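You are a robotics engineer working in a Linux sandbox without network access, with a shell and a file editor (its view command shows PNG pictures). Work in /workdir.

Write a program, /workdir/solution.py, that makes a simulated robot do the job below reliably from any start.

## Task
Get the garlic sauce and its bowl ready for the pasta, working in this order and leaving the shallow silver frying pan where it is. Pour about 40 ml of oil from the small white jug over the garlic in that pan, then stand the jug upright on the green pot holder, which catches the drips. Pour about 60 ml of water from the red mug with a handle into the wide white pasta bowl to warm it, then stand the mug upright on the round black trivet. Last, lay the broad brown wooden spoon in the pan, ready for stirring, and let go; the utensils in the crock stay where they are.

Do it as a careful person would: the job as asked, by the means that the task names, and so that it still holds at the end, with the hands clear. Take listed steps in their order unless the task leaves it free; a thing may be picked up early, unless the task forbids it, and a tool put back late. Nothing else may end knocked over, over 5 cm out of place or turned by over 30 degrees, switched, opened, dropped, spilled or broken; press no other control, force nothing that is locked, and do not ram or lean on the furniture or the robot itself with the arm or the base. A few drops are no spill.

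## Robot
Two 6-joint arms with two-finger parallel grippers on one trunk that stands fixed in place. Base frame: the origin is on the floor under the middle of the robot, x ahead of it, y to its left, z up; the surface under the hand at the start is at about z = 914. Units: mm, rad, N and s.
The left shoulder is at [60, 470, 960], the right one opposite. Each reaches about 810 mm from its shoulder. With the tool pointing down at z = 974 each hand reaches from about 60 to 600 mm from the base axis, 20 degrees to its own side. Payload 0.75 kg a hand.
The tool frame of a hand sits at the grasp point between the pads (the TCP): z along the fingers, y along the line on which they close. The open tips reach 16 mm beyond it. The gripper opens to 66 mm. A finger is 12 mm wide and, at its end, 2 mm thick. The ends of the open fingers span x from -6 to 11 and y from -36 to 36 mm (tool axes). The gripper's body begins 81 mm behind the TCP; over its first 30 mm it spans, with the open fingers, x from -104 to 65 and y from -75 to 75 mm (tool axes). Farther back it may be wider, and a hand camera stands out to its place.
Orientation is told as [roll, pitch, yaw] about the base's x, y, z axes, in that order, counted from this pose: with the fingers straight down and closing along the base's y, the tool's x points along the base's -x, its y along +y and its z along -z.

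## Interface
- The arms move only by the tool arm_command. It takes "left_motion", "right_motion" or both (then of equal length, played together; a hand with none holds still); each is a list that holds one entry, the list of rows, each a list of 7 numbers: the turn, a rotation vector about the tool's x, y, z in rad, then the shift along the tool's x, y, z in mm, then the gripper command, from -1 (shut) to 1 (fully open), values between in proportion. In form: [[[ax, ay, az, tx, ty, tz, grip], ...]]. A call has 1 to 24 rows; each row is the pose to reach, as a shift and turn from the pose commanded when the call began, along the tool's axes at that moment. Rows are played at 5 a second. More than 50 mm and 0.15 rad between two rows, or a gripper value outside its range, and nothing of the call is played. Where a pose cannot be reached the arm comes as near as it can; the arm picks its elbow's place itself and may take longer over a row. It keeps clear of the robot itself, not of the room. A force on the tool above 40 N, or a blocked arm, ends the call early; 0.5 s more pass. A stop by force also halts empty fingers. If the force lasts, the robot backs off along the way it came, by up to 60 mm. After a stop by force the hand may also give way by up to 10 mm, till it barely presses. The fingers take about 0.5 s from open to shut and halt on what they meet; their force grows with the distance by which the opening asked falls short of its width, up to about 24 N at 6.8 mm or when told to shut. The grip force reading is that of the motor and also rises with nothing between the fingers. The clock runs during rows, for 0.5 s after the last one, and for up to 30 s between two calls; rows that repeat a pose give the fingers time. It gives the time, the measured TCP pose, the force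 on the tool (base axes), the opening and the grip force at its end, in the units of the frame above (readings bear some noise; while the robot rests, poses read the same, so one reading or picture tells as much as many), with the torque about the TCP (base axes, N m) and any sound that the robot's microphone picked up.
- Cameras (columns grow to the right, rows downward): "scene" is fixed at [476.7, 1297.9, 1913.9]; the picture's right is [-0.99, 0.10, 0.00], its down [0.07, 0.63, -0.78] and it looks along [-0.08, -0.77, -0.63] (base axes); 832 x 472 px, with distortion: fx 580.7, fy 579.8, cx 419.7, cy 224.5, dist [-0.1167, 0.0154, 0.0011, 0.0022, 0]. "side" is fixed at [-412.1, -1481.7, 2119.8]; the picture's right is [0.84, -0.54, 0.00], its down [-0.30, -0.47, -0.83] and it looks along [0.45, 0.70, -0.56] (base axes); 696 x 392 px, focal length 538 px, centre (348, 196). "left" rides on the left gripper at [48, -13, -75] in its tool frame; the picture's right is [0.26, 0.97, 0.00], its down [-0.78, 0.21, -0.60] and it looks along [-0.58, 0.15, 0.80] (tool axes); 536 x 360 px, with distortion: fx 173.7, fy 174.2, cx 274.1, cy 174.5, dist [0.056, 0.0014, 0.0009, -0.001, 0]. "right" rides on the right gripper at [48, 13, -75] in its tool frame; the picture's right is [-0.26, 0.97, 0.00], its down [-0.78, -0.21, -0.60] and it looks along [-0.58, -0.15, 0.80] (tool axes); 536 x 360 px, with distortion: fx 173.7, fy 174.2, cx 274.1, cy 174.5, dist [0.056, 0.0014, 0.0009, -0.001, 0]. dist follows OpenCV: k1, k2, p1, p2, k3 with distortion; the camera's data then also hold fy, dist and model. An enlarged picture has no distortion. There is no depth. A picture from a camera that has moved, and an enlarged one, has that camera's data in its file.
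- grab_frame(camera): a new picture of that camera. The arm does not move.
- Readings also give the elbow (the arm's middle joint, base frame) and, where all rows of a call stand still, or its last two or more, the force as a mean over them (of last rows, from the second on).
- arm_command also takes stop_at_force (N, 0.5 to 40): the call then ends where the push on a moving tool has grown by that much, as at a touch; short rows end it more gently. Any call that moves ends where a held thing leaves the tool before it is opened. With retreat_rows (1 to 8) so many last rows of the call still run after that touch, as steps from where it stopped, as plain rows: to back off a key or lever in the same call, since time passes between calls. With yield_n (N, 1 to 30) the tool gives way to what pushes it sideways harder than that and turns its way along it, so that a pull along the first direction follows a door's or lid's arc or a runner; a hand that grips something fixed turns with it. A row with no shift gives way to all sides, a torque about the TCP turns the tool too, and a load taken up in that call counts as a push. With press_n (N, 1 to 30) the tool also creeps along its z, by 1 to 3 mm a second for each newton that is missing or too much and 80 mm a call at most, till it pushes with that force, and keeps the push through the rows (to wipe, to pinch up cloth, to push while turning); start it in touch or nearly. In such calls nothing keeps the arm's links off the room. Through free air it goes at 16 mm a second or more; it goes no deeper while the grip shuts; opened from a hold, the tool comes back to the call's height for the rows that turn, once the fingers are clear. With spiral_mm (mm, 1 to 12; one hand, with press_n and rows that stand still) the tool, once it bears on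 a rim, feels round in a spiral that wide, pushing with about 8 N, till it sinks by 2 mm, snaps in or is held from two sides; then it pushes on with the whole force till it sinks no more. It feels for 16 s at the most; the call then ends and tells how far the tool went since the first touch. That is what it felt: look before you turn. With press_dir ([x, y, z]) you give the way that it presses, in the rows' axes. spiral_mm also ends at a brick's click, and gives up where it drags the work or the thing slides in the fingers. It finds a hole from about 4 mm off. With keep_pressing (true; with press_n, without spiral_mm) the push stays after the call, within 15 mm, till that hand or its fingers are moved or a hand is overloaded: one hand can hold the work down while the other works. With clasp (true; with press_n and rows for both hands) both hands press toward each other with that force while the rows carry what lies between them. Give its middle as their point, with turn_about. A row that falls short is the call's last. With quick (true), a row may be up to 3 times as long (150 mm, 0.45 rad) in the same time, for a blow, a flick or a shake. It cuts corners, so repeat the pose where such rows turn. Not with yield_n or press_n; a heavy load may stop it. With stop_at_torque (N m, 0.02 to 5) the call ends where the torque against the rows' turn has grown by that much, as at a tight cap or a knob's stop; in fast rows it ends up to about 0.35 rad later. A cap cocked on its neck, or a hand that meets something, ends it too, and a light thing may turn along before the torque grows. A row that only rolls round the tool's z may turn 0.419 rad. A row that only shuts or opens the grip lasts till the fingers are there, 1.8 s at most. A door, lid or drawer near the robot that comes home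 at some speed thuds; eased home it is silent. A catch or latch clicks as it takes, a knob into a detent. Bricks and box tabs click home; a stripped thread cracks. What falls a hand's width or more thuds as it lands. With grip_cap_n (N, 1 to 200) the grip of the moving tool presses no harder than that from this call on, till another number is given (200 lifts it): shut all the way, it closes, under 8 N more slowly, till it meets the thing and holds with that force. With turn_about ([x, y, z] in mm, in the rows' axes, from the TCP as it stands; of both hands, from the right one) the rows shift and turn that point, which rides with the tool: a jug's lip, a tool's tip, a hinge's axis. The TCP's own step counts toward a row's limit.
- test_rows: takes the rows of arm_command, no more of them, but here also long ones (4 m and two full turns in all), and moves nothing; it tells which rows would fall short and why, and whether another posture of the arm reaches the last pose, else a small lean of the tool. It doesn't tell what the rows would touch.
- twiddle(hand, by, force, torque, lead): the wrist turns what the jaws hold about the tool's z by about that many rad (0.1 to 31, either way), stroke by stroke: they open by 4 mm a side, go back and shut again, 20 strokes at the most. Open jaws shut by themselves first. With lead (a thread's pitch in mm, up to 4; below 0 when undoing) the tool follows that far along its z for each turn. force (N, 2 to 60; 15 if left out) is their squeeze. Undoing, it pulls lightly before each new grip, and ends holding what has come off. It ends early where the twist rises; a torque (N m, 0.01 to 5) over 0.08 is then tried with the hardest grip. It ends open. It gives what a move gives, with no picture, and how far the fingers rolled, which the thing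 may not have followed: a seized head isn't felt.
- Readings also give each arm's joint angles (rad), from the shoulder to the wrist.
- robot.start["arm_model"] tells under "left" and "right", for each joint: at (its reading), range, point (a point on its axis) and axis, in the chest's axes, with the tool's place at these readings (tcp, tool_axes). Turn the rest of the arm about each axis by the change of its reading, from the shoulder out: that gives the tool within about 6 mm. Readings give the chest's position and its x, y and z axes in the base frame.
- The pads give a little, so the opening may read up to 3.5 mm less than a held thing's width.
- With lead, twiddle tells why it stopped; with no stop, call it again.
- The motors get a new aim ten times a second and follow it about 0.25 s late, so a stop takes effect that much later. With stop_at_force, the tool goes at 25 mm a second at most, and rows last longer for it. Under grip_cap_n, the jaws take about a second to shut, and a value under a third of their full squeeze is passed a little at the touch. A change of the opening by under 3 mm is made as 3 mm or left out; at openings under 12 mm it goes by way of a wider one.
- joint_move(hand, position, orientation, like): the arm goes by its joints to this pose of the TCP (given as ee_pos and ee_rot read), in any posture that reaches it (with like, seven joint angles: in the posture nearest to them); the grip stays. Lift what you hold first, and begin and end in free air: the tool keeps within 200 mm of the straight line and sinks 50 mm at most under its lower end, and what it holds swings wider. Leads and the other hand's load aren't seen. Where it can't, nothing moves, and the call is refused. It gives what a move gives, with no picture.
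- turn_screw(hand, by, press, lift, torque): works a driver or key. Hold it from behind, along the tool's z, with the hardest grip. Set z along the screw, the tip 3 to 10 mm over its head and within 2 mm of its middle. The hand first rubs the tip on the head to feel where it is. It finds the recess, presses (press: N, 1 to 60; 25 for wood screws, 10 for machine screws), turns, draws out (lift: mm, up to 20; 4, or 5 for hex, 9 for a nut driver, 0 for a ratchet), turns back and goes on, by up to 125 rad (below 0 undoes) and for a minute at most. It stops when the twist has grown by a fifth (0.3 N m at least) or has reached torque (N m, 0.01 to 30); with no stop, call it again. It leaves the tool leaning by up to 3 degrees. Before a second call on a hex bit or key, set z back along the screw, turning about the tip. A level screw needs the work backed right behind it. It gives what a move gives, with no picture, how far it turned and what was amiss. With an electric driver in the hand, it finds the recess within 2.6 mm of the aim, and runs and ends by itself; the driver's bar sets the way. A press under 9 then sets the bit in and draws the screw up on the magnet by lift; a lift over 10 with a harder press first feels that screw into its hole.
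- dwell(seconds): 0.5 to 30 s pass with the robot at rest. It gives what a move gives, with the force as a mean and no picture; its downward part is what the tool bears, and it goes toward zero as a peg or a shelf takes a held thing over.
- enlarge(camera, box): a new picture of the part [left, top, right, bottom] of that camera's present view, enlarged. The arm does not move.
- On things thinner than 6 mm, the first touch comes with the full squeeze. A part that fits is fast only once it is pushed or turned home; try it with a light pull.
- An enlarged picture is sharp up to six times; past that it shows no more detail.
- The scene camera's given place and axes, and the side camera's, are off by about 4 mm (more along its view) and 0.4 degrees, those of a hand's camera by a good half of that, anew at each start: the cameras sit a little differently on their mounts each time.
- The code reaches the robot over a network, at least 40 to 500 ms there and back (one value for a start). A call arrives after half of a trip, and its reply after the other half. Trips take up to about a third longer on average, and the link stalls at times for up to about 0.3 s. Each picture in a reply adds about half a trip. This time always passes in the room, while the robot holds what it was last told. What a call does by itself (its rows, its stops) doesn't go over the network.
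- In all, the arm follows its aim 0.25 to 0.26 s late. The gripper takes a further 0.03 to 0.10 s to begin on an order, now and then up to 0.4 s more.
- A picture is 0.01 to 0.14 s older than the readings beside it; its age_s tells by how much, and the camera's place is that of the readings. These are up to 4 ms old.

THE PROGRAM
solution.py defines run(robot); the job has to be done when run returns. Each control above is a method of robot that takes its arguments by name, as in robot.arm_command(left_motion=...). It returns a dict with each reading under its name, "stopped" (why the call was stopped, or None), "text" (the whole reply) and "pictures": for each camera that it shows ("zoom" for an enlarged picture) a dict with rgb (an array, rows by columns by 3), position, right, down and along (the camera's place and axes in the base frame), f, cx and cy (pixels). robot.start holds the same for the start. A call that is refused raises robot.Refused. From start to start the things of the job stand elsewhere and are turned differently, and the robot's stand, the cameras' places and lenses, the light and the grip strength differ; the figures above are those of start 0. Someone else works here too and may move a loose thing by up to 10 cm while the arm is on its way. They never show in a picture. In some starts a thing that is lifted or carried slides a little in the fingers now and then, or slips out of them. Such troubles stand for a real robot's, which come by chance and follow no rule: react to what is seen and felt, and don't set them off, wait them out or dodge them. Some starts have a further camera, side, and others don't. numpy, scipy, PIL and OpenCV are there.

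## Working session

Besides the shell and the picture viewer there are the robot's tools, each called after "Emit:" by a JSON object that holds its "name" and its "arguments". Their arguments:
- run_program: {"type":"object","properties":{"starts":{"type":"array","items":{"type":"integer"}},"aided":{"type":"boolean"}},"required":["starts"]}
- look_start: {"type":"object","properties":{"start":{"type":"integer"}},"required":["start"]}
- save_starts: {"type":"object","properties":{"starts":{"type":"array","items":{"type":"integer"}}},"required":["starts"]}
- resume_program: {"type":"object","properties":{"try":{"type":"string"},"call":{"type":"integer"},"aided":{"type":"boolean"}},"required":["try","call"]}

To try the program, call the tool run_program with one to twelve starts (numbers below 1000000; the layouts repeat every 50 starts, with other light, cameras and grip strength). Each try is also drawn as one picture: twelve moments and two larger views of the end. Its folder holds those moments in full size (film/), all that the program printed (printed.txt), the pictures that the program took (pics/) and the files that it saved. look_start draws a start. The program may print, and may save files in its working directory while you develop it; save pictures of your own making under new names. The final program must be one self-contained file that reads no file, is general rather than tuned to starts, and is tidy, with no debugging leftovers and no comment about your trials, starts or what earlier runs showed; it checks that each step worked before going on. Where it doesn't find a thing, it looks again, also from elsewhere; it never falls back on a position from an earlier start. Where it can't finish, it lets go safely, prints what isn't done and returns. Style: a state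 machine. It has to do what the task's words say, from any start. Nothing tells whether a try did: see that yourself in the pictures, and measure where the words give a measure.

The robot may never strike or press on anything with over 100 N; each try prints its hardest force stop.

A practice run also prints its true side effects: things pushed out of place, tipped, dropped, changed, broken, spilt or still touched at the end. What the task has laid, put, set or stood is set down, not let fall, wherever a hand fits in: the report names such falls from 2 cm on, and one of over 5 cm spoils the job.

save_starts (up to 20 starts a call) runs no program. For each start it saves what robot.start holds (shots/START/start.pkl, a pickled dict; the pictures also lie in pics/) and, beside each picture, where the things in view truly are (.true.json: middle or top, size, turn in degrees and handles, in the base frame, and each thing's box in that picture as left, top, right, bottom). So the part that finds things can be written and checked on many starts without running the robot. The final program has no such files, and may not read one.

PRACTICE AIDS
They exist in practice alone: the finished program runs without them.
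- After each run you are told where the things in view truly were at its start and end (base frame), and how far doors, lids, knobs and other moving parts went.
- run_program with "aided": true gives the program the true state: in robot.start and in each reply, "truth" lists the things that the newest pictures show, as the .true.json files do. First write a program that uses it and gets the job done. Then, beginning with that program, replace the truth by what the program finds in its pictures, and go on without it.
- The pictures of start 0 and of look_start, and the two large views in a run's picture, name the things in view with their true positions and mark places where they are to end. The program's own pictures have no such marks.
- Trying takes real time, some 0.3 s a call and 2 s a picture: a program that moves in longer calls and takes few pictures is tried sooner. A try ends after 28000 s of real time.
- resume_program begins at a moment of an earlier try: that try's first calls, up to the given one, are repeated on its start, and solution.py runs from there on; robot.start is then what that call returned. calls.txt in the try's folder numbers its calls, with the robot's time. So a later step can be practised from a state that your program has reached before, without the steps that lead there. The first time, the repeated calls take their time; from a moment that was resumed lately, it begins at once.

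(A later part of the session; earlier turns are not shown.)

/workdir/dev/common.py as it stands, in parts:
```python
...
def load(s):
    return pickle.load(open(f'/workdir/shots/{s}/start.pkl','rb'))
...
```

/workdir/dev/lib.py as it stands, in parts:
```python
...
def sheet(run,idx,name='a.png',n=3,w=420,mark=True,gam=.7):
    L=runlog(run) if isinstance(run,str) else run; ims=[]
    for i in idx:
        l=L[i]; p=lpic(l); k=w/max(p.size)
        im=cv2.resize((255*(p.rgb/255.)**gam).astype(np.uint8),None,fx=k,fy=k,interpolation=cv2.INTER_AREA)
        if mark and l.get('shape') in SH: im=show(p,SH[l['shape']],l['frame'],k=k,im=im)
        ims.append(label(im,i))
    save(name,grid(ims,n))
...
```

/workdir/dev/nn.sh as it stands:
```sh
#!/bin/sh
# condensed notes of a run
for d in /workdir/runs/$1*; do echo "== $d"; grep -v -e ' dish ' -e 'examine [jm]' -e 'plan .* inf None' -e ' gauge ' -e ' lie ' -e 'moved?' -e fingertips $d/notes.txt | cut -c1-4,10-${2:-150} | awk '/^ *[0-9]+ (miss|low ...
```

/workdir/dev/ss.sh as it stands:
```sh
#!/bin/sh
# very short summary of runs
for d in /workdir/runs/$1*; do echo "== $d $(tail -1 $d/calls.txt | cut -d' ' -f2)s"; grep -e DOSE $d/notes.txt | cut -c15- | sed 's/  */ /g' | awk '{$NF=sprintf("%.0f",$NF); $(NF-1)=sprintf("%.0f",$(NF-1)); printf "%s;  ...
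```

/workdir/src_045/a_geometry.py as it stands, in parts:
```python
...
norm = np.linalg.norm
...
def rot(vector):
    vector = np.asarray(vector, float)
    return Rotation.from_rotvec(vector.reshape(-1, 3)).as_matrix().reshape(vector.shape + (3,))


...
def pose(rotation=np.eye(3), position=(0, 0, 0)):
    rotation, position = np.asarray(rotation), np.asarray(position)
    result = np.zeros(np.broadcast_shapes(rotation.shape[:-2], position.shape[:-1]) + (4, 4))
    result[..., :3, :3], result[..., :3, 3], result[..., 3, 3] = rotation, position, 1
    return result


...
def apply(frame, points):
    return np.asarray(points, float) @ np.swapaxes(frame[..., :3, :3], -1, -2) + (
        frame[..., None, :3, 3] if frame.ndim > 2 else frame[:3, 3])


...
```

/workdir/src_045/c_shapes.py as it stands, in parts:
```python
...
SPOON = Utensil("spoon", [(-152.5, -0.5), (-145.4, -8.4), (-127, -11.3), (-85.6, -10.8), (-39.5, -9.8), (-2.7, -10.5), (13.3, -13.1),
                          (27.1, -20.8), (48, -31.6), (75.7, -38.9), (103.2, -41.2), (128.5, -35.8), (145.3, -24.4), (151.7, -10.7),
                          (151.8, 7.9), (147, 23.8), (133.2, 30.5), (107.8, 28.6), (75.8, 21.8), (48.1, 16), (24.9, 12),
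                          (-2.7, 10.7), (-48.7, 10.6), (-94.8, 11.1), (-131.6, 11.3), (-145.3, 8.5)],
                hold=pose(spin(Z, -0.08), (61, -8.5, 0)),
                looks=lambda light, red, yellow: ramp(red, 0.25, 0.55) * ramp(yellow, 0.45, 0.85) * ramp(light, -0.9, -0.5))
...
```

Emit:
{"name": "run_program", "arguments": {"starts": [2,30,16,18], "aided": true}}

```text
start 2: the program ran to its end; ended at 606 s after 271 calls; force stops 0; side effects: none; picture: runs/045_start2/film.png
truly, at the start (base frame, mm): milk jug middle [548.0, 123.0, 964.0], turned 178.0 degrees; frying pan middle [579.0, -242.0, 978.0], turned -118.0 degrees; pot holder middle [560.0, 280.0, 920.0], turned -90.0 degrees; mug middle [711.0, 120.0, 961.0], turned 13.0 degrees; pasta bowl middle [559.0, 560.0, 936.0], turned -108.0 degrees; trivet middle [760.0, 280.0, 923.0], turned -90.0 degrees; wooden spoon middle [738.0, -544.0, 943.0], turned -90.0 degrees; front right burner knob middle [453.0, -569.0, 838.0], turned to 0.0 degrees (shut 0.0, open 165.0); oven knob middle [453.0, -367.0, 838.0], turned to 0.0 degrees (shut 0.0, open 265.0); back right burner knob middle [453.0, -669.0, 838.0], turned to 0.0 degrees (shut 0.0, open 165.0); burner grate middle [622.0, -588.0, 922.0], turned -90.0 degrees; back left burner knob middle [453.0, -65.0, 838.0], turned to 0.0 degrees (shut 0.0, open 165.0)
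truly, at the end (base frame, mm): milk jug middle [558.0, 291.0, 974.0], turned 60.0 degrees; frying pan middle [579.0, -242.0, 978.0], turned -118.0 degrees; pot holder middle [563.0, 279.0, 920.0], turned -90.0 degrees; mug middle [741.0, 115.0, 961.0], turned 10.0 degrees; pasta bowl middle [559.0, 560.0, 936.0], turned -108.0 degrees; trivet middle [760.0, 280.0, 923.0], turned -90.0 degrees; wooden spoon middle [738.0, -544.0, 943.0], turned -90.0 degrees
truly, parts that move: front right burner knob turns from 0 (shut) to 165 (open) degrees: 0 at the start, 0 to 0 on the way, 0 at the end; oven knob turns from 0 (shut) to 265 (open) degrees: 0 at the start, 0 to 0 on the way, 0 at the end; back right burner knob turns from 0 (shut) to 165 (open) degrees: 0 at the start, 0 to 0 on the way, 0 at the end; back left burner knob turns from 0 (shut) to 165 (open) degrees: 0 at the start, 0 to 0 on the way, 0 at the end; front left burner knob turns from 0 (shut) to 165 (open) degrees: 0 at the start, 0 to 0 on the way, 0 at the end; top drawer slides from 0 (shut) to 575 (open) mm: 0 at the start, 0 to 0 on the way, 0 at the end; second drawer slides from 0 (shut) to 575 (open) mm: 0 at the start, 0 to 0 on the way, 0 at the end
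TAKE: the fingers did not get round the mug
TAKE: the mug is not where it was
PLAN: no way was found for the mug
PLAN: no way was found for the mug
PLAN: no way was found for the mug
PLAN: no way was found for the mug
PLAN: no way was found for the mug
PLAN: no way was found for the mug
PLAN: no way was found for the mug
PLAN: no way was found for the mug
PLAN: no way was found for the mug
Not done: about 62 ml of water are missing in the bowl.
Not done: the mug is not known to rest on the trivet.
Not done: the spoon is not known to rest on the pan.

start 30: the program ran to its end; ended at 796 s after 389 calls; force stops 8, the hardest at 40 N; side effects: mug is still touched; picture: runs/045_start30/film.png
truly, at the start (base frame, mm): milk jug middle [460.0, 78.0, 964.0], turned 178.0 degrees; frying pan middle [529.0, -292.0, 978.0], turned -118.0 degrees; pot holder middle [510.0, 230.0, 920.0], turned -90.0 degrees; mug middle [656.0, 61.0, 961.0], turned -80.0 degrees; pasta bowl middle [538.0, 500.0, 936.0], turned -170.0 degrees; trivet middle [710.0, 230.0, 923.0], turned -90.0 degrees; wooden spoon middle [688.0, -594.0, 943.0], turned -90.0 degrees; oven knob middle [403.0, -417.0, 838.0], turned to 0.0 degrees (shut 0.0, open 265.0); front right burner knob middle [403.0, -619.0, 838.0], turned to 0.0 degrees (shut 0.0, open 165.0); burner grate middle [572.0, -638.0, 922.0], turned -90.0 degrees; back right burner knob middle [403.0, -719.0, 838.0], turned to 0.0 degrees (shut 0.0, open 165.0); front left burner knob middle [403.0, -215.0, 838.0], turned to 0.0 degrees (shut 0.0, open 165.0); burner grate middle [572.0, -200.0, 922.0], turned -90.0 degrees
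truly, at the end (base frame, mm): milk jug middle [507.0, 246.0, 974.0], turned 59.0 degrees; frying pan middle [529.0, -292.0, 978.0], turned -118.0 degrees; pot holder middle [511.0, 229.0, 920.0], turned -90.0 degrees; mug middle [120.0, 7.0, 880.0], turned 24.0 degrees; pasta bowl middle [538.0, 500.0, 936.0], turned -170.0 degrees; trivet middle [710.0, 230.0, 923.0], turned -90.0 degrees; wooden spoon middle [688.0, -594.0, 943.0], turned -90.0 degrees
truly, parts that move: oven knob turns from 0 (shut) to 265 (open) degrees: 0 at the start, 0 to 0 on the way, 0 at the end; front right burner knob turns from 0 (shut) to 165 (open) degrees: 0 at the start, 0 to 0 on the way, 0 at the end; back right burner knob turns from 0 (shut) to 165 (open) degrees: 0 at the start, 0 to 0 on the way, 0 at the end; front left burner knob turns from 0 (shut) to 165 (open) degrees: 0 at the start, 0 to 0 on the way, 0 at the end; back left burner knob turns from 0 (shut) to 165 (open) degrees: 0 at the start, 0 to 0 on the way, 0 at the end; top drawer slides from 0 (shut) to 575 (open) mm: 0 at the start, 0 to 0 on the way, 0 at the end; second drawer slides from 0 (shut) to 575 (open) mm: 0 at the start, 0 to 0 on the way, 0 at the end
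CARRY: the left arm stopped in row 5 (left hand): the force on the tool passed its limit at 40 N (the readings are from after the stop); the commanded pose is now the measured one
CARRY: the left arm stopped in row 3 (left hand): the force on the tool passed its limit at 40 N (the readings are from after the stop); the commanded pose is now the measured one
RECOVER: the left arm stopped in row 3 (left hand): the force on the tool passed its limit at 40 N (the readings are from after the stop); the commanded pose is now the measured one
RECOVER: the left arm stopped in row 3 (left hand): the force on the tool passed its limit at 40 N (the readings are from after the stop); the commanded pose is now the measured one
RECOVER: the left arm stopped in row 3 (left hand): the force on the tool passed its limit at 40 N (the readings are from after the stop); the commanded pose is now the measured one
PLACE: the left arm stopped in row 2 (left hand): the force on the tool passed its limit at 40 N (the readings are from after the stop); the commanded pose is now the measured one
RECOVER: the left arm stopped in row 3 (left hand): the force on the tool passed its limit at 40 N (the readings are from after the stop); the commanded pose is now the measured one
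RECOVER: the left arm stopped in row 3 (left hand): the force on the tool passed its limit at 40 N (the readings are from after the stop); the commanded pose is now the measured one
PLAN: no way was found for the mug
Not done: the mug is not known to rest on the trivet.
Not done: the spoon is not known to rest on the pan.

start 16: the program ran to its end; ended at 422 s after 242 calls; force stops 0; side effects: none; picture: runs/045_start16/film.png
truly, at the start (base frame, mm): milk jug middle [340.0, 99.0, 964.0], turned 157.0 degrees; frying pan middle [379.0, -242.0, 978.0], turned -118.0 degrees; pot holder middle [360.0, 280.0, 920.0], turned -90.0 degrees; mug middle [469.0, 106.0, 961.0], turned -84.0 degrees; pasta bowl middle [390.0, 601.0, 936.0], turned -79.0 degrees; trivet middle [560.0, 280.0, 923.0], turned -90.0 degrees; wooden spoon middle [538.0, -544.0, 943.0], turned -90.0 degrees; burner grate middle [422.0, -588.0, 922.0], turned -90.0 degrees; front right burner knob middle [253.0, -569.0, 838.0], turned to 0.0 degrees (shut 0.0, open 165.0); oven knob middle [253.0, -367.0, 838.0], turned to 0.0 degrees (shut 0.0, open 265.0); stock pot lid middle [649.0, -588.0, 1094.0], turned 0.0 degrees; back right burner knob middle [253.0, -669.0, 838.0], turned to 0.0 degrees (shut 0.0, open 165.0); stock pot middle [649.0, -588.0, 1003.0], turned 0.0 degrees; burner grate middle [422.0, -150.0, 922.0], turned -90.0 degrees; spoon rest middle [661.0, -398.0, 930.0], turned -1.0 degrees; back left burner knob middle [253.0, -65.0, 838.0], turned to 0.0 degrees (shut 0.0, open 165.0)
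truly, at the end (base frame, mm): milk jug middle [355.0, 266.0, 975.0], turned -90.0 degrees; frying pan middle [379.0, -242.0, 978.0], turned -118.0 degrees; pot holder middle [363.0, 279.0, 920.0], turned -90.0 degrees; mug middle [579.0, 265.0, 979.0], turned -69.0 degrees; pasta bowl middle [390.0, 601.0, 936.0], turned -79.0 degrees; trivet middle [560.0, 280.0, 923.0], turned -90.0 degrees; wooden spoon middle [466.0, -208.0, 971.0], turned -60.0 degrees; burner grate middle [424.0, -588.0, 922.0], turned -91.0 degrees
truly, parts that move: front right burner knob turns from 0 (shut) to 165 (open) degrees: 0 at the start, 0 to 0 on the way, 0 at the end; oven knob turns from 0 (shut) to 265 (open) degrees: 0 at the start, 0 to 0 on the way, 0 at the end; back right burner knob turns from 0 (shut) to 165 (open) degrees: 0 at the start, 0 to 0 on the way, 0 at the end; back left burner knob turns from 0 (shut) to 165 (open) degrees: 0 at the start, 0 to 0 on the way, 0 at the end; front left burner knob turns from 0 (shut) to 165 (open) degrees: 0 at the start, 0 to 0 on the way, 0 at the end; hood light knob turns from 0 (shut) to 90 (open) degrees: 90 at the start, 90 to 90 on the way, 90 at the end; top drawer slides from 0 (shut) to 575 (open) mm: 0 at the start, 0 to 0 on the way, 0 at the end; second drawer slides from 0 (shut) to 575 (open) mm: 0 at the start, 0 to 0 on the way, 0 at the end

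start 18: the program ran to its end; ended at 374 s after 256 calls; force stops 0; side effects: frying pan was pushed out of place; picture: runs/045_start18/film.png
truly, at the start (base frame, mm): milk jug middle [411.0, 175.0, 964.0], turned 170.0 degrees; frying pan middle [429.0, -192.0, 978.0], turned -118.0 degrees; pot holder middle [407.0, 372.0, 920.0], turned -3.0 degrees; mug middle [558.0, 157.0, 961.0], turned -152.0 degrees; pasta bowl middle [409.0, 631.0, 936.0], turned 93.0 degrees; trivet middle [610.0, 330.0, 923.0], turned -90.0 degrees; wooden spoon middle [588.0, -494.0, 943.0], turned -90.0 degrees; burner grate middle [472.0, -538.0, 922.0], turned -90.0 degrees; front right burner knob middle [303.0, -519.0, 838.0], turned to 0.0 degrees (shut 0.0, open 165.0); back right burner knob middle [303.0, -619.0, 838.0], turned to 0.0 degrees (shut 0.0, open 165.0); oven knob middle [303.0, -317.0, 838.0], turned to 0.0 degrees (shut 0.0, open 265.0); stock pot lid middle [699.0, -538.0, 1094.0], turned 0.0 degrees; back left burner knob middle [303.0, -15.0, 838.0], turned to 0.0 degrees (shut 0.0, open 165.0); stock pot middle [699.0, -538.0, 1003.0], turned 0.0 degrees; burner grate middle [472.0, -100.0, 922.0], turned -90.0 degrees
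truly, at the end (base frame, mm): milk jug middle [417.0, 344.0, 974.0], turned -43.0 degrees; frying pan middle [425.0, -115.0, 978.0], turned -113.0 degrees; pot holder middle [408.0, 371.0, 920.0], turned -3.0 degrees; mug middle [599.0, 319.0, 979.0], turned -134.0 degrees; pasta bowl middle [409.0, 631.0, 936.0], turned 93.0 degrees; trivet middle [610.0, 330.0, 923.0], turned -90.0 degrees; wooden spoon middle [442.0, 50.0, 972.0], turned 105.0 degrees
truly, parts that move: front right burner knob turns from 0 (shut) to 165 (open) degrees: 0 at the start, 0 to 0 on the way, 0 at the end; back right burner knob turns from 0 (shut) to 165 (open) degrees: 0 at the start, 0 to 0 on the way, 0 at the end; oven knob turns from 0 (shut) to 265 (open) degrees: 0 at the start, 0 to 0 on the way, 0 at the end; back left burner knob turns from 0 (shut) to 165 (open) degrees: 0 at the start, 0 to 0 on the way, 0 at the end; front left burner knob turns from 0 (shut) to 165 (open) degrees: 0 at the start, 0 to 0 on the way, 0 at the end
```

```bash
cd /workdir; dev/ss.sh 045 1; dev/nn.sh 045_start18 | tail -32; dev/nn.sh 045_start2 | grep -A40 'plan .*' | tail -42 | cut -c1-150 | head -30
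```

```text
== /workdir/runs/045_start16 421.2s
[79. 77. 74.5] 0 4; [45. 39. 38.] 36 3; [35.5 30.5 30.5] 44 3; [116.5 116. 115. ] 0 12; [70.5 69. 68. ] 47 19; [56.5 54.5 56.5] 61 20; 
== /workdir/runs/045_start18 373.6s
[86. 87.5 83.5] 0 4; [50.5 52.5 50. ] 35 4; [45. 43. 41.] 43 5; [89.5 90. 91. ] 0 12; [46. 44.5 42.5] 47 19; [31. 29. 27.] 61 19; 
== /workdir/runs/045_start2 606.1s
[85.5 86.5 86. ] 0 4; [33.5 40.5 36. ] 48 -9; 
TAKE: the fingers did not get round the mug
== /workdir/runs/045_start30 795.5s
[82.5 82.5 80.5] 0 4; [43. 38. 37.5] 41 -2; [77. 88. 87.5] 0 12; [28.5 28. 21.5] 57 9; [21. 21. nan] 62 9; 
CARRY: the left arm stopped in row 5 (left hand): the force on the tool passed its limit at 40 N (the readings are from after the stop); the commanded
 82 PEAK 78.584 77.234 
 83 in hand support 0.45 [-0.48  0.51  0.34] tip [-11.32 -34.44  78.31] tilt 41.9 gap 5.1 #82
 84 in hand support 0.44 [-0.35  0.39 -0.06] tip [-11.25 -34.24  77.69] tilt 50.3 gap 5.1 #84
 85 in hand support 0.41 [-0.05 -0.05 -0.26] tip [-11.23 -34.1   77.5 ] tilt 57.3 gap 5.1 #86
 85 DOSE [46.  44.5 42.5] 47.0 18.864 
 86 in hand support 0.45 [ 0.81 -0.63 -0.07] tip [-11.19 -33.94  78.17] tilt 79.1 gap 5.1 #91
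 87 in hand support 0.45 [0.12 0.03 0.23] tip [-11.19 -34.    78.42] tilt 82.4 gap 5.1 #92
 88 PEAK 83.37 82.385 
 89 in hand support 0.45 [-0.65  0.65  0.03] tip [-11.26 -34.21  77.75] tilt 47.2 gap 5.1 #93
 90 in hand support 0.41 [-0.24  0.19 -0.22] tip [-11.22 -34.01  77.34] tilt 56.3 gap 5.1 #95
 91 in hand support 0.49 [ 0.9  -0.64  0.38] tip [-11.29 -34.34  78.7 ] tilt 62.7 gap 5.1 #97
 91 DOSE [31. 29. 27.] 61.433 19.297 
 92 in hand support 0.53 [-1.42  0.05  0.46] tip [-11.45 -34.97  79.65] tilt 1.9 gap 5.1 #99
 92 plan 1 0 0.59  left az -103 lean 0.51 sight 0.0 place [612. 332. 932.] 
 94 in hand support 0.46 [-2.59  3.7   1.19] tip [-11.66 -35.36  81.03] tilt 4.6 gap 4.4 #100
100 lower 5 [ 0.08 -0.59  2.21] [17.4, -6.0, 9.2] 
101 in hand support 0.52 [0.7  2.37 0.07] tip [-11.49 -35.04  81.19] tilt 3.0 gap 4.4 #104
103 look mug support 0.48 shift [ 0.84 -0.22 -0.14  2.8   0.32 -0.25] #105
107 examine spoon [ 584. -500.  939.] 0.557 0.952 [ 580.7  -499.4   939.78] [-0.37  0.03  0.93] #109
107 plan 1 0 5.027 right axis [-0.3  -0.07 -0.95] cam 126 place [ 512.02 -163.53  975.37] yaw 120 
108 look spoon support 0.60 shift [ 1.5   0.09  1.31  3.86 -0.07  1.53] #110
116 look spoon support 0.49 shift [0.27 1.25 0.29 0.39 0.47 0.79] #113
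116 miss [ 1.31  0.3  -0.52 -0.97 -0.62  1.46] [-17.5, -0.9, 3.0] 
117 gap 54.1 
117 in hand support 0.44 [ 0.34 -0.09  0.03] tip [58.12 -8.39 -1.45] tilt 19.5 gap 54.1 #114
118 in hand support 0.43 [-0.03 -0.09 -0.12] tip [58.33 -8.41 -1.37] tilt 19.4 gap 54.1 #115
118 plan 1 0 1.258 right axis [-0.31 -0.1  -0.94] cam 128 place [ 512.02 -163.53  975.37] yaw 120 
120 in hand support 0.58 [-0.65 -0.31 -0.2 ] tip [58.66 -8.61 -1.62] tilt 18.3 gap 54.1 #116
120 plan 0.5 0 1.33 right axis [-0.32 -0.09 -0.94] cam 129 place [447.39  45.84 975.48] yaw -75 
123 in hand support 0.50 [-0.29 -0.76 -0.16] tip [58.76 -8.8  -1.07] tilt 16.6 gap 54.1 #120
125 laid [ 0.75 -0.11 -1.08] 54.1 
127 look spoon support 0.59 shift [ 3.53  0.01  0.32  1.13 -1.63  5.9 ] #124
 68 in hand support 0.39 [ 0.24  0.21 -2.24] tip [19.12 19.07 79.29] tilt 0.7 gap 5.4 #56
 68 plan 1 1 5.471 right az   48 lean 0.23 sight 4.1 place [ 95.   0. 833.] 
 70 in hand support 0.46 [-0.68 -1.68  1.01] tip [18.25 19.42 79.09] tilt 1.5 gap 5.4 #57
 77 lower 8 [-0.4   0.58 -2.76] [-1.5, 4.8, 13.1] 
 78 in hand support 0.44 [-0.19  0.02  0.33] tip [18.25 19.47 79.16] tilt 0.1 gap 5.4 #61
 80 look jug support 0.59 shift [-0.04  0.3   1.32 -2.28 -4.   -0.77] #62
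 84 plan 1 0 0.471  left az   51 lean 0.31 sight 2.7 place [545. 279. 926.] 
 88 look jug support 0.57 shift [  0.8   -0.28  -0.55 -10.08   6.11  -0.19] #65
 96 look jug support 0.51 shift [ 0.13 -0.19  0.22  0.29 -0.64 -0.77] #67
 96 miss [-0.03 -0.17 -0.52  0.41  0.54  2.3 ] [-0.2, -16.7, -0.3] 
 97 gap 5.8 
 97 in hand support 0.49 [-0.45 -0.95 -0.8 ] tip [18.02 20.79 81.33] tilt 1.2 gap 5.8 #68
 98 in hand support 0.49 [ 0.32 -0.2  -0.04] tip [17.95 20.86 81.34] tilt 1.2 gap 5.8 #69
 98 plan 1 0 0.053  left az   53 lean 0.29 sight 2.6 place [545. 279. 926.] 
101 in hand support 0.48 [-0.13 -0.65  0.88] tip [18.03 20.84 81.44] tilt 0.6 gap 5.4 #70
108 lower 8 [ 1.35 -0.33 -1.96] [10.5, -5.2, 17.4] 
109 in hand support 0.52 [-0.04 -0.42 -0.06] tip [18.05 20.95 82.43] tilt 1.2 gap 5.4 #74
111 look jug support 0.58 shift [-0.39 -0.47 -0.15 -0.57 -0.64  0.6 ] #75
113 plan 1 1 33.415  left az   77 lean 1.05 sight 9.0 place [ 95.   0. 833.] 
113 plan 0.5 1 31.615  left az   77 lean 1.05 sight 9.0 place [ 95.   0. 833.] 
113 plan 0 1 30.582  left az   77 lean 1.05 sight 9.0 place [ 95.   0. 833.] 
115 look mug support 0.46 shift [-0.24 -0.28 -0.59  3.31  4.14  1.84] #78
136 look mug support 0.38 shift [-0.04 -0.48 -0.9  -0.36 -0.32  0.55] #83
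136 miss [-0.2  -0.77  0.97 -6.8  -2.6   4.49] [-0.6, -4.5, 14.6] 
136 STATE RECOVER mug 
141 plan 1 1 33.13  left az   77 lean 1.05 sight 9.0 place [ 95.   0. 833.] 
141 plan 0.5 1 31.513  left az   77 lean 1.05 sight 9.0 place [ 95.   0. 833.] 
141 plan 0 1 30.713  left az   77 lean 1.05 sight 9.0 place [ 95.   0. 833.] 
141 plan -0.5 1 27.919  left az -138 lean 0.90 sight 9.0 place [ 95.   0. 833.] 
143 look mug support 0.46 shift [-0.28 -0.07 -0.17  0.66 -1.36  0.57] #86
```

View /workdir/runs/045_start18/film.png

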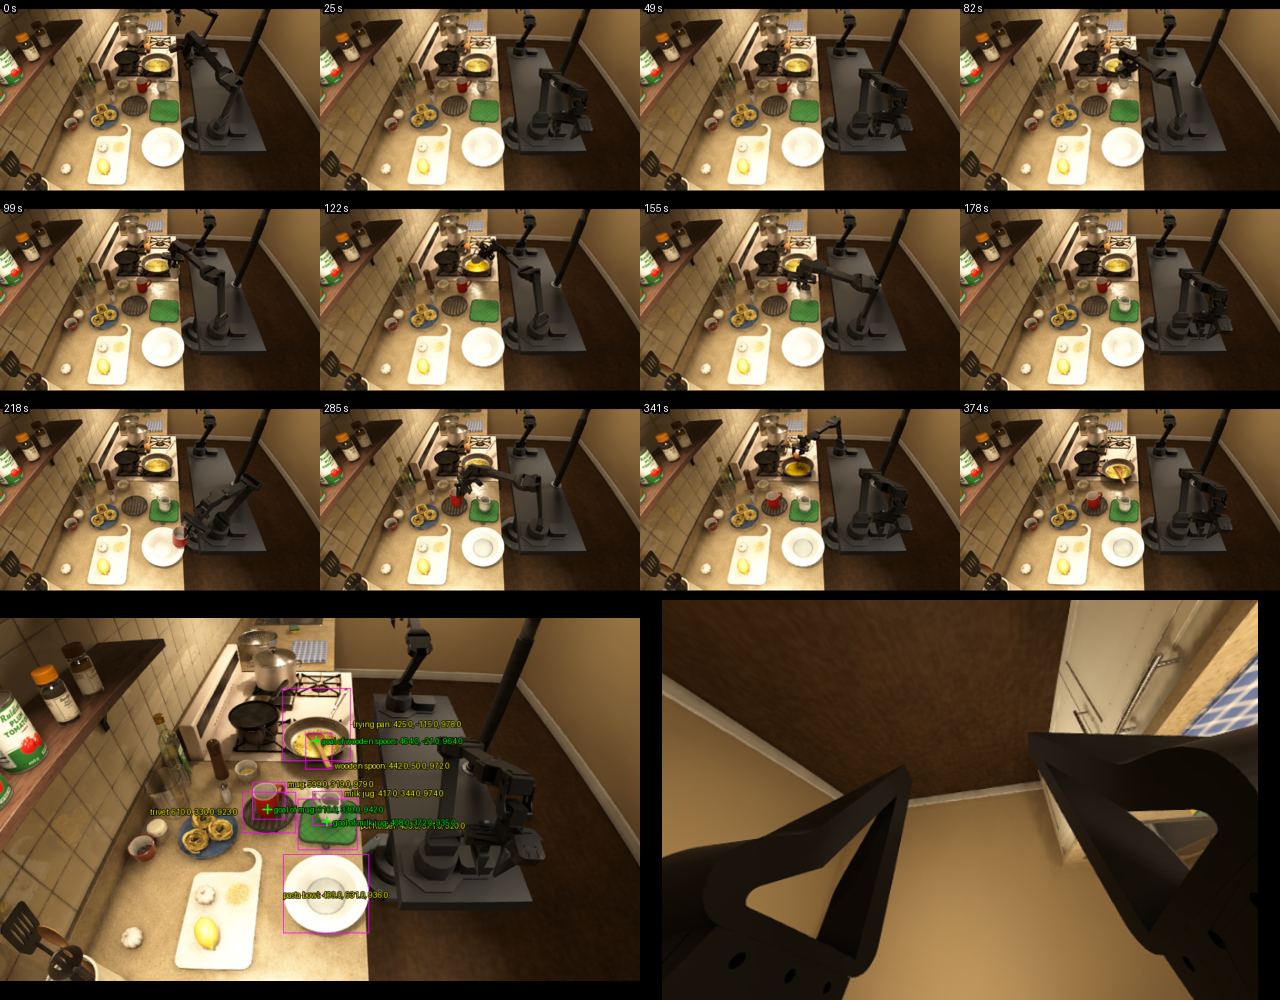

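```bash
cd /workdir/dev; cat > mv.py <<'E'
from lib import *
d=sorted(glob.glob('/workdir/runs/'+sys.argv[1]))[-1]
M=pickle.load(open(d+'/moves.pkl','rb')); L=pickle.load(open(d+'/log.pkl','rb'))
names=sys.argv[2].split(',')
last={}
for i,l in enumerate(L):
    k=sum(m['npic']<=i for m in M)
    for t in l['truth'] or []:
        if any(n in t['name'] for n in names):
            c=np.array(t['centre']); 
            if t['name'] not in last or norm(c-last[t['name']][0])>3: print('pic',i,l['camera'],'move',k,'t %.0f'%l['read']['t'],t['name'],c,t['yaw'],'prev seen pic',last.get(t['name'],(0,None))[1])
            last[t['name']]=(c,i)
E
python3 mv.py '045_start18' 'frying pan'; grep -n -e 'moved?' -e STATE ../runs/045_start18/notes.txt | tail -24 | cut -c1-140; tail -32 ../runs/045_start18/calls.txt | cut -c1-150
```

```text
pic 0 left move 3 t 5 frying pan [ 429. -192.  978.] -118.0 prev seen pic None
pic 116 right move 120 t 343 frying pan [ 425. -115.  978.] -113.0 prev seen pic 115
152:103   49 STATE SURVEY mug 
153:105   49 moved? pan 0.715 [0.39 0.32] [0.9  0.42] 
154:105   50 moved? bowl 1.226 [0.63 0.6 ] [-0.6   0.72] 
155:105   50 moved? trivet 0.331 [0.16 0.17] [-0.5  3. ] 
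156:105   52 moved? pot holder 0.397 [0.2  0.22] [ 1.6 25.6] 
157:105   52 moved? mug 0.588 [0.32 0.27] [-3.96 -4.99] 
158:105   52 moved? jug 0.703 [0.36 0.35] [-8.25 -5.98] 
164:107   56 STATE PLAN spoon 
166:107   57 STATE APPROACH spoon 
168:108   58 STATE TAKE spoon 
178:118   59 STATE PLAN spoon 
180:118   59 STATE CARRY spoon 
182:120   60 moved? pan 0.197 [0.37 0.32 0.06] [-11.33  80.71] 
184:120   61 STATE PLAN spoon 
187:120   61 STATE CARRY spoon 
189:123   63 moved? pan 0.753 [0.35 0.3  0.12] [-4.    2.67] 
190:123   63 STATE PLACE spoon 
193:127   63 STATE SURVEY spoon 
194:129   64 moved? pan 0.686 [0.37 0.31] [-1.6   1.94] 
195:129   64 moved? bowl 1.273 [0.64 0.63] [-0.6   0.68] 
196:129   64 moved? trivet 0.364 [0.17 0.19] [-0.5  4. ] 
197:129   66 moved? pot holder 0.407 [0.2  0.22] [-3.61 13.39] 
198:129   66 moved? mug 0.591 [0.32 0.27] [-3.96 -4.01] 
199:129   66 moved? jug 0.7 [0.35 0.35] [-8.48 -4.72] 
225 326.2 s enlarge
226 327.6 s arm_command
227 328.6 s arm_command
228 328.7 s enlarge
229 330.2 s arm_command
230 330.3 s enlarge
231 332.4 s arm_command
232 332.5 s grab_frame
233 335.2 s arm_command
234 335.3 s grab_frame
235 341.4 s arm_command
236 342.7 s arm_command
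237 342.8 s grab_frame
238 343.2 s grab_frame
239 343.4 s grab_frame
240 343.5 s grab_frame
241 350.9 s arm_command
242 356.3 s arm_command
243 358.5 s arm_command
244 358.6 s grab_frame
245 359.0 s grab_frame
246 359.2 s grab_frame
247 359.4 s grab_frame
248 362.8 s arm_command
249 364.2 s arm_command
250 366.1 s arm_command
251 368.9 s arm_command
252 369.0 s enlarge
253 371.3 s joint_move
254 373.4 s joint_move
255 373.5 s grab_frame
256 373.6 s grab_frame
```

```bash
cd /workdir/dev; cat > t60.py <<'E'
from lib import *
d='/workdir/runs/045_start18'
M=pickle.load(open(d+'/moves.pkl','rb')); L=pickle.load(open(d+'/log.pkl','rb'))
for k in (117,118,119):
    m=M[k]; rows=np.array(m['args']['right_motion'][0]); T=m['before']['right']@pose(rot(rows[:,:3]),rows[:,3:6])
    it=m['load']['right'][1]; S=T@it
    print(k,m['read']['t'],m['read']['right_contact_force'],m['read'].get('sound'),[t for t in m['truth'] or [] if 'spoon' in t['name']][:1])
    for t,s in list(zip(T,S))[::2]:
        P=apply(s,SPOON.hull); print('  tcp',t[:3,3].round(),'tip',apply(s,150*X).round(),'end',apply(s,-150*X).round(),'low %.0f'%P[:,2].min())
print(M[119]['read'].keys())
E
python3 t60.py | cut -c1-200; ls ../runs/045_start18/film ../runs/045_start18 | head -40
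```

```text
117 335.2 [-1.6, -1.6, -10.1] None [{'name': 'wooden spoon', 'centre': [574.0, -494.0, 984.0], 'size': [305.0, 72.0, 10.0], 'yaw': -90.0, 'tilt': 19, 'foot_top_z': [963.0, 1005.0]}]
  tcp [ 587. -439.  973.] tip [ 582. -349.  975.] end [ 580. -648.  944.] low 942
  tcp [ 584. -436.  984.] tip [ 579. -346.  986.] end [ 579. -645.  955.] low 952
  tcp [ 581. -436.  993.] tip [ 575. -346.  995.] end [ 576. -645.  964.] low 961
  tcp [ 577. -436. 1003.] tip [ 571. -346. 1004.] end [ 573. -644.  973.] low 970
  tcp [ 573. -436. 1012.] tip [ 567. -346. 1013.] end [ 569. -644.  982.] low 979
118 341.4 [-13.0, -16.6, -4.2] None [{'name': 'wooden spoon', 'centre': [514.0, -246.0, 1002.0], 'size': [305.0, 72.0, 10.0], 'yaw': -68.0, 'tilt': 17, 'foot_top_z': [976.0, 1029.0]}]
  tcp [ 560. -435. 1009.] tip [ 554. -345. 1011.] end [ 554. -644.  979.] low 976
  tcp [ 537. -433. 1014.] tip [ 531. -344. 1015.] end [ 531. -642.  984.] low 981
  tcp [ 512. -433. 1018.] tip [ 507. -343. 1020.] end [ 505. -641.  989.] low 986
  tcp [ 505. -417. 1014.] tip [ 498. -327. 1015.] end [ 502. -625.  986.] low 983
  tcp [ 504. -389. 1009.] tip [ 493. -300. 1010.] end [ 509. -598.  981.] low 979
  tcp [ 501. -361. 1009.] tip [ 487. -273. 1010.] end [ 516. -570.  981.] low 979
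  tcp [ 499. -334. 1009.] tip [ 481. -246. 1010.] end [ 523. -542.  981.] low 979
  tcp [ 497. -307. 1008.] tip [ 475. -220. 1010.] end [ 530. -513.  981.] low 979
  tcp [ 495. -280. 1008.] tip [ 469. -194. 1010.] end [ 537. -484.  980.] low 978
  tcp [ 493. -253. 1007.] tip [ 464. -168. 1007.] end [ 544. -456.  983.] low 981
  tcp [ 491. -226. 1004.] tip [ 457. -143. 1001.] end [ 553. -427.  987.] low 985
  tcp [ 490. -200. 1002.] tip [ 452. -118.  996.] end [ 560. -398.  991.] low 987
119 342.7 [-13.7, -19.5, -2.6] None [{'name': 'wooden spoon', 'centre': [516.0, -206.0, 1004.0], 'size': [305.0, 72.0, 10.0], 'yaw': -65.0, 'tilt': 17, 'foot_top_z': [971.0, 1037.0]}]
  tcp [ 488. -173.  999.] tip [446. -94. 991.] end [ 568. -368.  995.] low 983
  tcp [ 486. -147.  997.] tip [441. -70. 986.] end [ 575. -338.  999.] low 979
dict_keys(['stopped', 't', 'left_ee_pos', 'left_ee_rot', 'left_contact_force', 'left_torque', 'left_finger_gap', 'left_grip_force', 'left_joint angles', 'left_elbow', 'right_ee_pos', 'right_ee_rot', '
../runs/045_start18:
calls.txt
film
film.png
log.pkl
moves.pkl
notes.txt
pics
printed.txt
solution.py

../runs/045_start18/film:
00_0s.png
01_25s.png
02_49s.png
03_82s.png
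04_99s.png
05_122s.png
06_155s.png
07_178s.png
08_218s.png
09_285s.png
10_341s.png
11_374s.png
```

```bash
cd /workdir/dev; cat > t60.py <<'E'
from lib import *
d='/workdir/runs/045_start18'
M=pickle.load(open(d+'/moves.pkl','rb')); L=pickle.load(open(d+'/log.pkl','rb'))
for k in (117,118,119,120):
    m=M[k]
    print(k,m['read']['t'],m['read']['right_ee_pos'],[(t['name'],t['centre'],t['yaw']) for t in m['truth'] or [] if 'pan' in t['name'] or 'spoon' in t['name']])
print(L[115]['errors']['right'])
im=cv2.imread(d+'/film/10_341s.png'); print(im.shape); cv2.imwrite('../viz/b.png',cv2.resize(im[60:260,300:520],None,fx=4,fy=4,interpolation=cv2.INTER_CUBIC))
sheet('045_start18',[115,116],n=2,w=536)
E
python3 t60.py | cut -c1-250
```

```text
117 335.2 [572.0, -437.1, 984.2] [('frying pan', [429.0, -192.0, 978.0], -118.0), ('wooden spoon', [574.0, -494.0, 984.0], -90.0), ('spoon rest', [711.0, -348.0, 930.0], -1.0), ('saucepan', [684.0, -175.0, 993.0], -115.0)]
118 341.4 [488.7, -194.0, 994.8] [('frying pan', [427.0, -149.0, 978.0], -115.0), ('wooden spoon', [514.0, -246.0, 1002.0], -68.0), ('saucepan', [684.0, -175.0, 993.0], -115.0), ('spoon rest', [711.0, -348.0, 930.0], -1.0)]
119 342.7 [487.6, -155.8, 993.0] [('frying pan', [425.0, -115.0, 978.0], -113.0), ('wooden spoon', [516.0, -206.0, 1004.0], -65.0), ('saucepan', [684.0, -175.0, 993.0], -115.0), ('spoon rest', [711.0, -348.0, 930.0], -1.0)]
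120 350.9 [409.5, -116.5, 1098.0] [('frying pan', [425.0, -115.0, 978.0], -113.0), ('wooden spoon', [473.0, -111.0, 1098.0], 3.0), ('saucepan', [684.0, -175.0, 993.0], -115.0), ('spoon rest', [711.0, -348.0, 930.0], -1.0)]
[ 0.03  0.   -0.01 -0.11  0.01  0.04 -0.    0.    0.   -0.12  0.18  0.08 -0.61  1.32 -0.36]
(400, 640, 3)
```

View /workdir/viz/b.png

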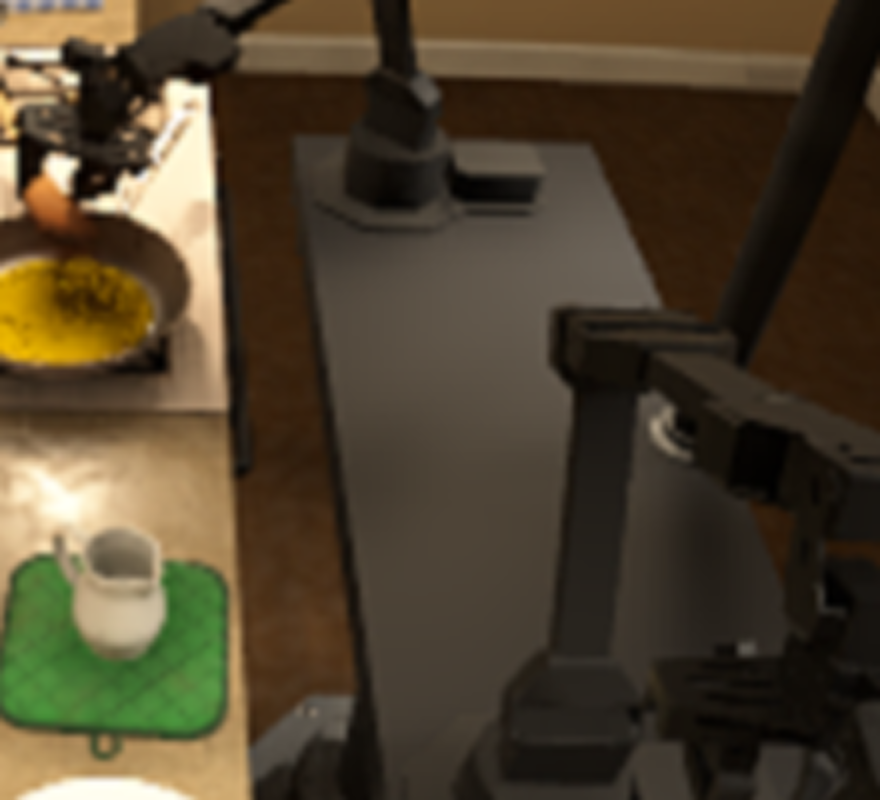

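```bash
cd /workdir/dev; cat t58.py; echo; cat t36.py; cat sub.py; dev=1; grep -v -e 'plan .* inf None' -e 'moved?' -e ' gauge ' ../runs/045_start30/notes.txt | sed -n '/STATE PLAN mug/,$p' | grep -e plan -e 'in hand' -e miss -e gap -e lower | cut -c1-4,10-140 | head -60
```

```text
from t36 import *
job=int(sys.argv[1])
for s in eval(sys.argv[2]):
    d=tuple(np.array(truth(s)['frying pan']['centre'][:2],int)-[429,-192])
    p=program(s); P=p.places; p.job=p.jobs[job]; t=time.time(); v=p.job.thing
    if job: P[JUG]=shifted(P[HOLDER],12*Z)
    for _ in range(4):
        try: p.plan()
        except Trouble as e: print(s,*d,e,flush=True); break
        print(s,*d,'care',p.leg.planner.care,describe(p.leg),'%.0fs'%(time.time()-t),flush=True); P[v]=p.leg.place
        if p.leg.pour: p.job.dose.poured=99
        p.leg=None
        if not p.job.pours and p.is_on_goal(p.job): break

from lib import *
L=runlog('033_start3')
def program(s,noise=0,rng=np.random.default_rng(0)):
    p=Program.__new__(Program); p.arms={'right':fake_arm(L,'right'),'left':fake_arm(L,'left')}
    for a in p.arms.values(): a.errors*=0
    K=p.kitchen=Kitchen.__new__(Kitchen); K.places=p.places=tplaces(truth(s)); K.stove=K.places[PAN]
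    p.jobs=[Job(JUG,"left",HOLDER,Dose("oil",PAN,40,.92,88,4)),Job(MUG,"left",TRIVET,Dose("water",BOWL,60,.97,112,12)),Job(SPOON,"right",PAN)]; p.leg=None; p.park=lambda:None
    return p
if __name__=='__main__':
  rng=np.random.default_rng(0); seen=Counter()
  for s in range(40):
    d=tuple(np.array(truth(s)['frying pan']['centre'][:2],int)-[429,-192]); seen[d]+=1
    if seen[d]>2: continue
    p=program(s); P=p.places; P[JUG]=shifted(P[HOLDER],12*Z); P[MUG]=shifted(P[TRIVET],18*Z); n=rng.normal(size=2)*6
    P[SPOON]=pose(spin(Y,-np.radians(21))@spin(Z,np.pi/2),[588+d[0]+n[0],-494+d[1]+n[1],943]); p.job=p.jobs[2]; t=time.time()
    try: p.plan(); g=p.leg.grasp; print(s,*d,n.round(),'care',p.leg.planner.care,describe(p.leg),'roll %.2f'%p.leg.place[2,1],'%.1fs'%(time.time()-t))
    except Trouble as e: print(s,*d,e)
def sub(f,a,b):
    s=open('/workdir/src/'+f).read(); assert s.count(a)==1,(f,a,s.count(a)); open('/workdir/src/'+f,'w').write(s.replace(a,b))
106 plan 1 1 28.591  left az  167 lean 1.05 sight 9.0 place [ 95.   0. 833.] 
106 plan 0.5 1 27.831  left az  167 lean 1.05 sight 9.0 place [ 95.   0. 833.] 
106 plan 0 1 25.3  left az  168 lean 0.90 sight 9.0 place [ 95.   0. 833.] 
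106 plan -0.5 1 17.277  left az  168 lean 0.90 sight 9.0 place [ 95.   0. 833.] 
113 miss [ 0.56  0.31 -0.26  3.3   0.02 -4.65] [-13.8, 13.7, -2.2] 
117 miss [ 0.14 -0.7   0.59 -3.44 -0.97  2.3 ] [5.6, -7.7, 12.1] 
121 miss [ 0.13 -0.05  0.39 -3.05 -0.97  1.98] [-18.4, 14.0, 2.3] 
125 miss [ 0.01 -0.09  0.08 -3.29 -0.85  1.68] [-14.2, 10.9, 4.3] 
129 miss [-0.   -0.18  0.69 -3.12 -0.77  1.79] [-3.5, 2.5, 11.0] 
130 gap 10.4 
130 in hand support 0.37 [ 0.96 -2.65 -6.39] tip [-31.38  12.82  85.79] tilt 3.1 gap 10.4 #86
131 in hand support 0.36 [3.82 2.25 7.23] tip [-33.69  11.68  87.6 ] tilt 3.9 gap 8.2 #87
131 plan 0 1 13.33  left az  169 lean 0.82 sight 9.0 place [ 95.   0. 833.] 
131 plan -0.5 1 9.942  left az  169 lean 0.82 sight 9.0 place [ 95.   0. 833.] 
132 in hand support 0.40 [ 1.39 -0.77  1.62] tip [-33.81  12.07  87.98] tilt 1.4 gap 8.0 #88
132 plan 1 1 15.002  left az  168 lean 0.79 sight 9.0 place [ 95.   0. 833.] 
132 plan 0.5 1 14.486  left az  168 lean 0.79 sight 9.0 place [ 95.   0. 833.] 
132 plan 0 1 13.99  left az  168 lean 0.79 sight 9.0 place [ 95.   0. 833.] 
133 in hand support 0.40 [1.1  0.53 1.79] tip [-33.48  13.    87.5 ] tilt 2.7 gap 7.8 #89
134 in hand support 0.41 [ 0.3  -0.04  0.38] tip [-33.42  13.22  87.43] tilt 2.9 gap 7.8 #90
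135 in hand support 0.40 [0.07 0.04 0.06] tip [-33.36  13.3   87.23] tilt 3.4 gap 7.8 #91
136 in hand support 0.40 [ 0.09 -0.16  0.2 ] tip [-33.41  13.33  87.44] tilt 3.3 gap 7.6 #92
137 in hand support 0.37 [-0.37  0.2  -0.88] tip [-33.39  13.01  86.73] tilt 2.4 gap 7.6 #93
137 plan 1 1 15.208  left az  167 lean 0.78 sight 9.0 place [ 95.   0. 833.] 
137 plan 0.5 1 14.758  left az  167 lean 0.78 sight 9.0 place [ 95.   0. 833.] 
137 plan 0 1 14.279  left az  167 lean 0.78 sight 9.0 place [ 95.   0. 833.] 
140 in hand support 0.41 [ 9.82 -2.6   5.76] tip [-34.25  12.73  88.  ] tilt 11.5 gap 5.9 #94
142 lower -7 [ 4.86 -2.98  8.67] [-1.4, 1.3, 1.6] 
143 lower -4 [ 2.98 -2.77  6.16] [-0.3, -3.8, 1.9] 
144 lower -1 [ 3.18 -2.27  2.77] [0.1, 1.1, 0.5] 
145 lower 2 [ 3.08 -2.18  0.59] [0.5, 3.2, 4.8] 
146 lower 5 [ 4.17 -3.49 -0.12] [-2.4, 2.1, 8.1] 
147 in hand support 0.44 [-1.02  0.87  3.91] tip [-32.95  15.21  86.98] tilt 1.7 gap 5.9 #98
153 plan 1 1 13.588  left az   40 lean 0.30 sight 0.0 lip -180 head -132 spot [523. 484. 978.] rise 20 pull   0 place [ 95.   0. 833.] 
153 plan -0.5 0 4.974  left az -124 lean 0.60 sight 0.0 lip -180 head   72 spot [543. 518. 978.] rise 20 pull   0 place [678. 240. 932.
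160 miss [-0.21  0.75 -0.16 -2.89 -0.94  2.42] [-5.7, 17.3, -4.8] 
162 miss [ 0.25 -0.01 -0.08  0.88 -0.43  0.86] [1.6, -2.5, -7.8] 
163 gap 4.0 
163 in hand support 0.59 [-0.14  0.86  3.06] tip [29.48 21.59 78.27] tilt 1.4 gap 4.0 #105
164 in hand support 0.59 [-0.15  0.04  0.51] tip [29.69 21.42 78.42] tilt 1.7 gap 4.0 #106
164 plan 1 1 13.581  left az   39 lean 0.31 sight 0.0 lip -180 head -132 spot [523. 484. 978.] rise 20 pull   0 place [ 95.   0. 833.] 
164 plan 0.5 1 13.031  left az   39 lean 0.31 sight 0.0 lip -180 head -132 spot [523. 484. 978.] rise 20 pull   0 place [ 95.   0. 833.
167 in hand support 0.40 [-1.37 -3.93 -1.43] tip [29.86 21.88 80.02] tilt 4.0 gap 3.6 #107
168 in hand support 0.31 [-2.65 -3.3   0.54] tip [29.72 22.51 78.94] tilt 13.2 gap 3.6 #111
169 in hand support 0.35 [ 2.65  2.59 -1.44] tip [29.31 22.51 79.7 ] tilt 31.9 gap 3.6 #113
170 in hand support 0.32 [ 0.1  -0.22 -0.29] tip [29.05 22.42 79.1 ] tilt 43.4 gap 3.6 #115
172 in hand support 0.45 [-0.47  0.86 -0.19] tip [29.27 22.57 79.57] tilt 76.5 gap 3.6 #120
173 in hand support 0.46 [ 0.15 -0.06  0.08] tip [29.27 22.58 79.67] tilt 79.3 gap 3.6 #121
175 in hand support 0.33 [ 0.2  -0.46 -0.16] tip [29.2  22.45 78.94] tilt 45.5 gap 3.6 #122
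176 in hand support 0.37 [-0.17  0.56  0.07] tip [29.4  22.61 79.86] tilt 56.1 gap 3.6 #124
177 in hand support 0.40 [ 0.02 -0.02  0.05] tip [29.41 22.62 79.93] tilt 64.8 gap 3.6 #126
178 in hand support 0.44 [ 0.08 -0.08 -0.09] tip [29.34 22.56 79.74] tilt 78.8 gap 3.6 #131
179 in hand support 0.46 [ 0.06 -0.14  0.16] tip [29.28 22.53 79.79] tilt 81.3 gap 3.6 #132
181 in hand support 0.35 [ 0.13 -0.15 -0.35] tip [29.28 22.5  79.43] tilt 51.4 gap 3.6 #133
182 in hand support 0.43 [-0.07  0.26  0.05] tip [29.39 22.59 79.95] tilt 61.5 gap 3.6 #135
183 in hand support 0.41 [ 0.06 -0.77  0.67] tip [29.49 22.73 84.9 ] tilt 69.5 gap 3.4 #137
184 in hand support 0.41 [ 0.65 -0.16 -0.04] tip [29.55 22.77 85.73] tilt 0.9 gap 3.4 #139
184 plan 1 1 12.281  left az   40 lean 0.24 sight 0.0 place [ 95.   0. 833.] 
187 in hand support 0.60 [ 0.06 -0.48 -0.43] tip [29.56 22.75 84.8 ] tilt 0.6 gap 3.4 #140
189 lower -7 [0.17 0.52 6.14] [-0.4, -1.3, 3.4] 
```

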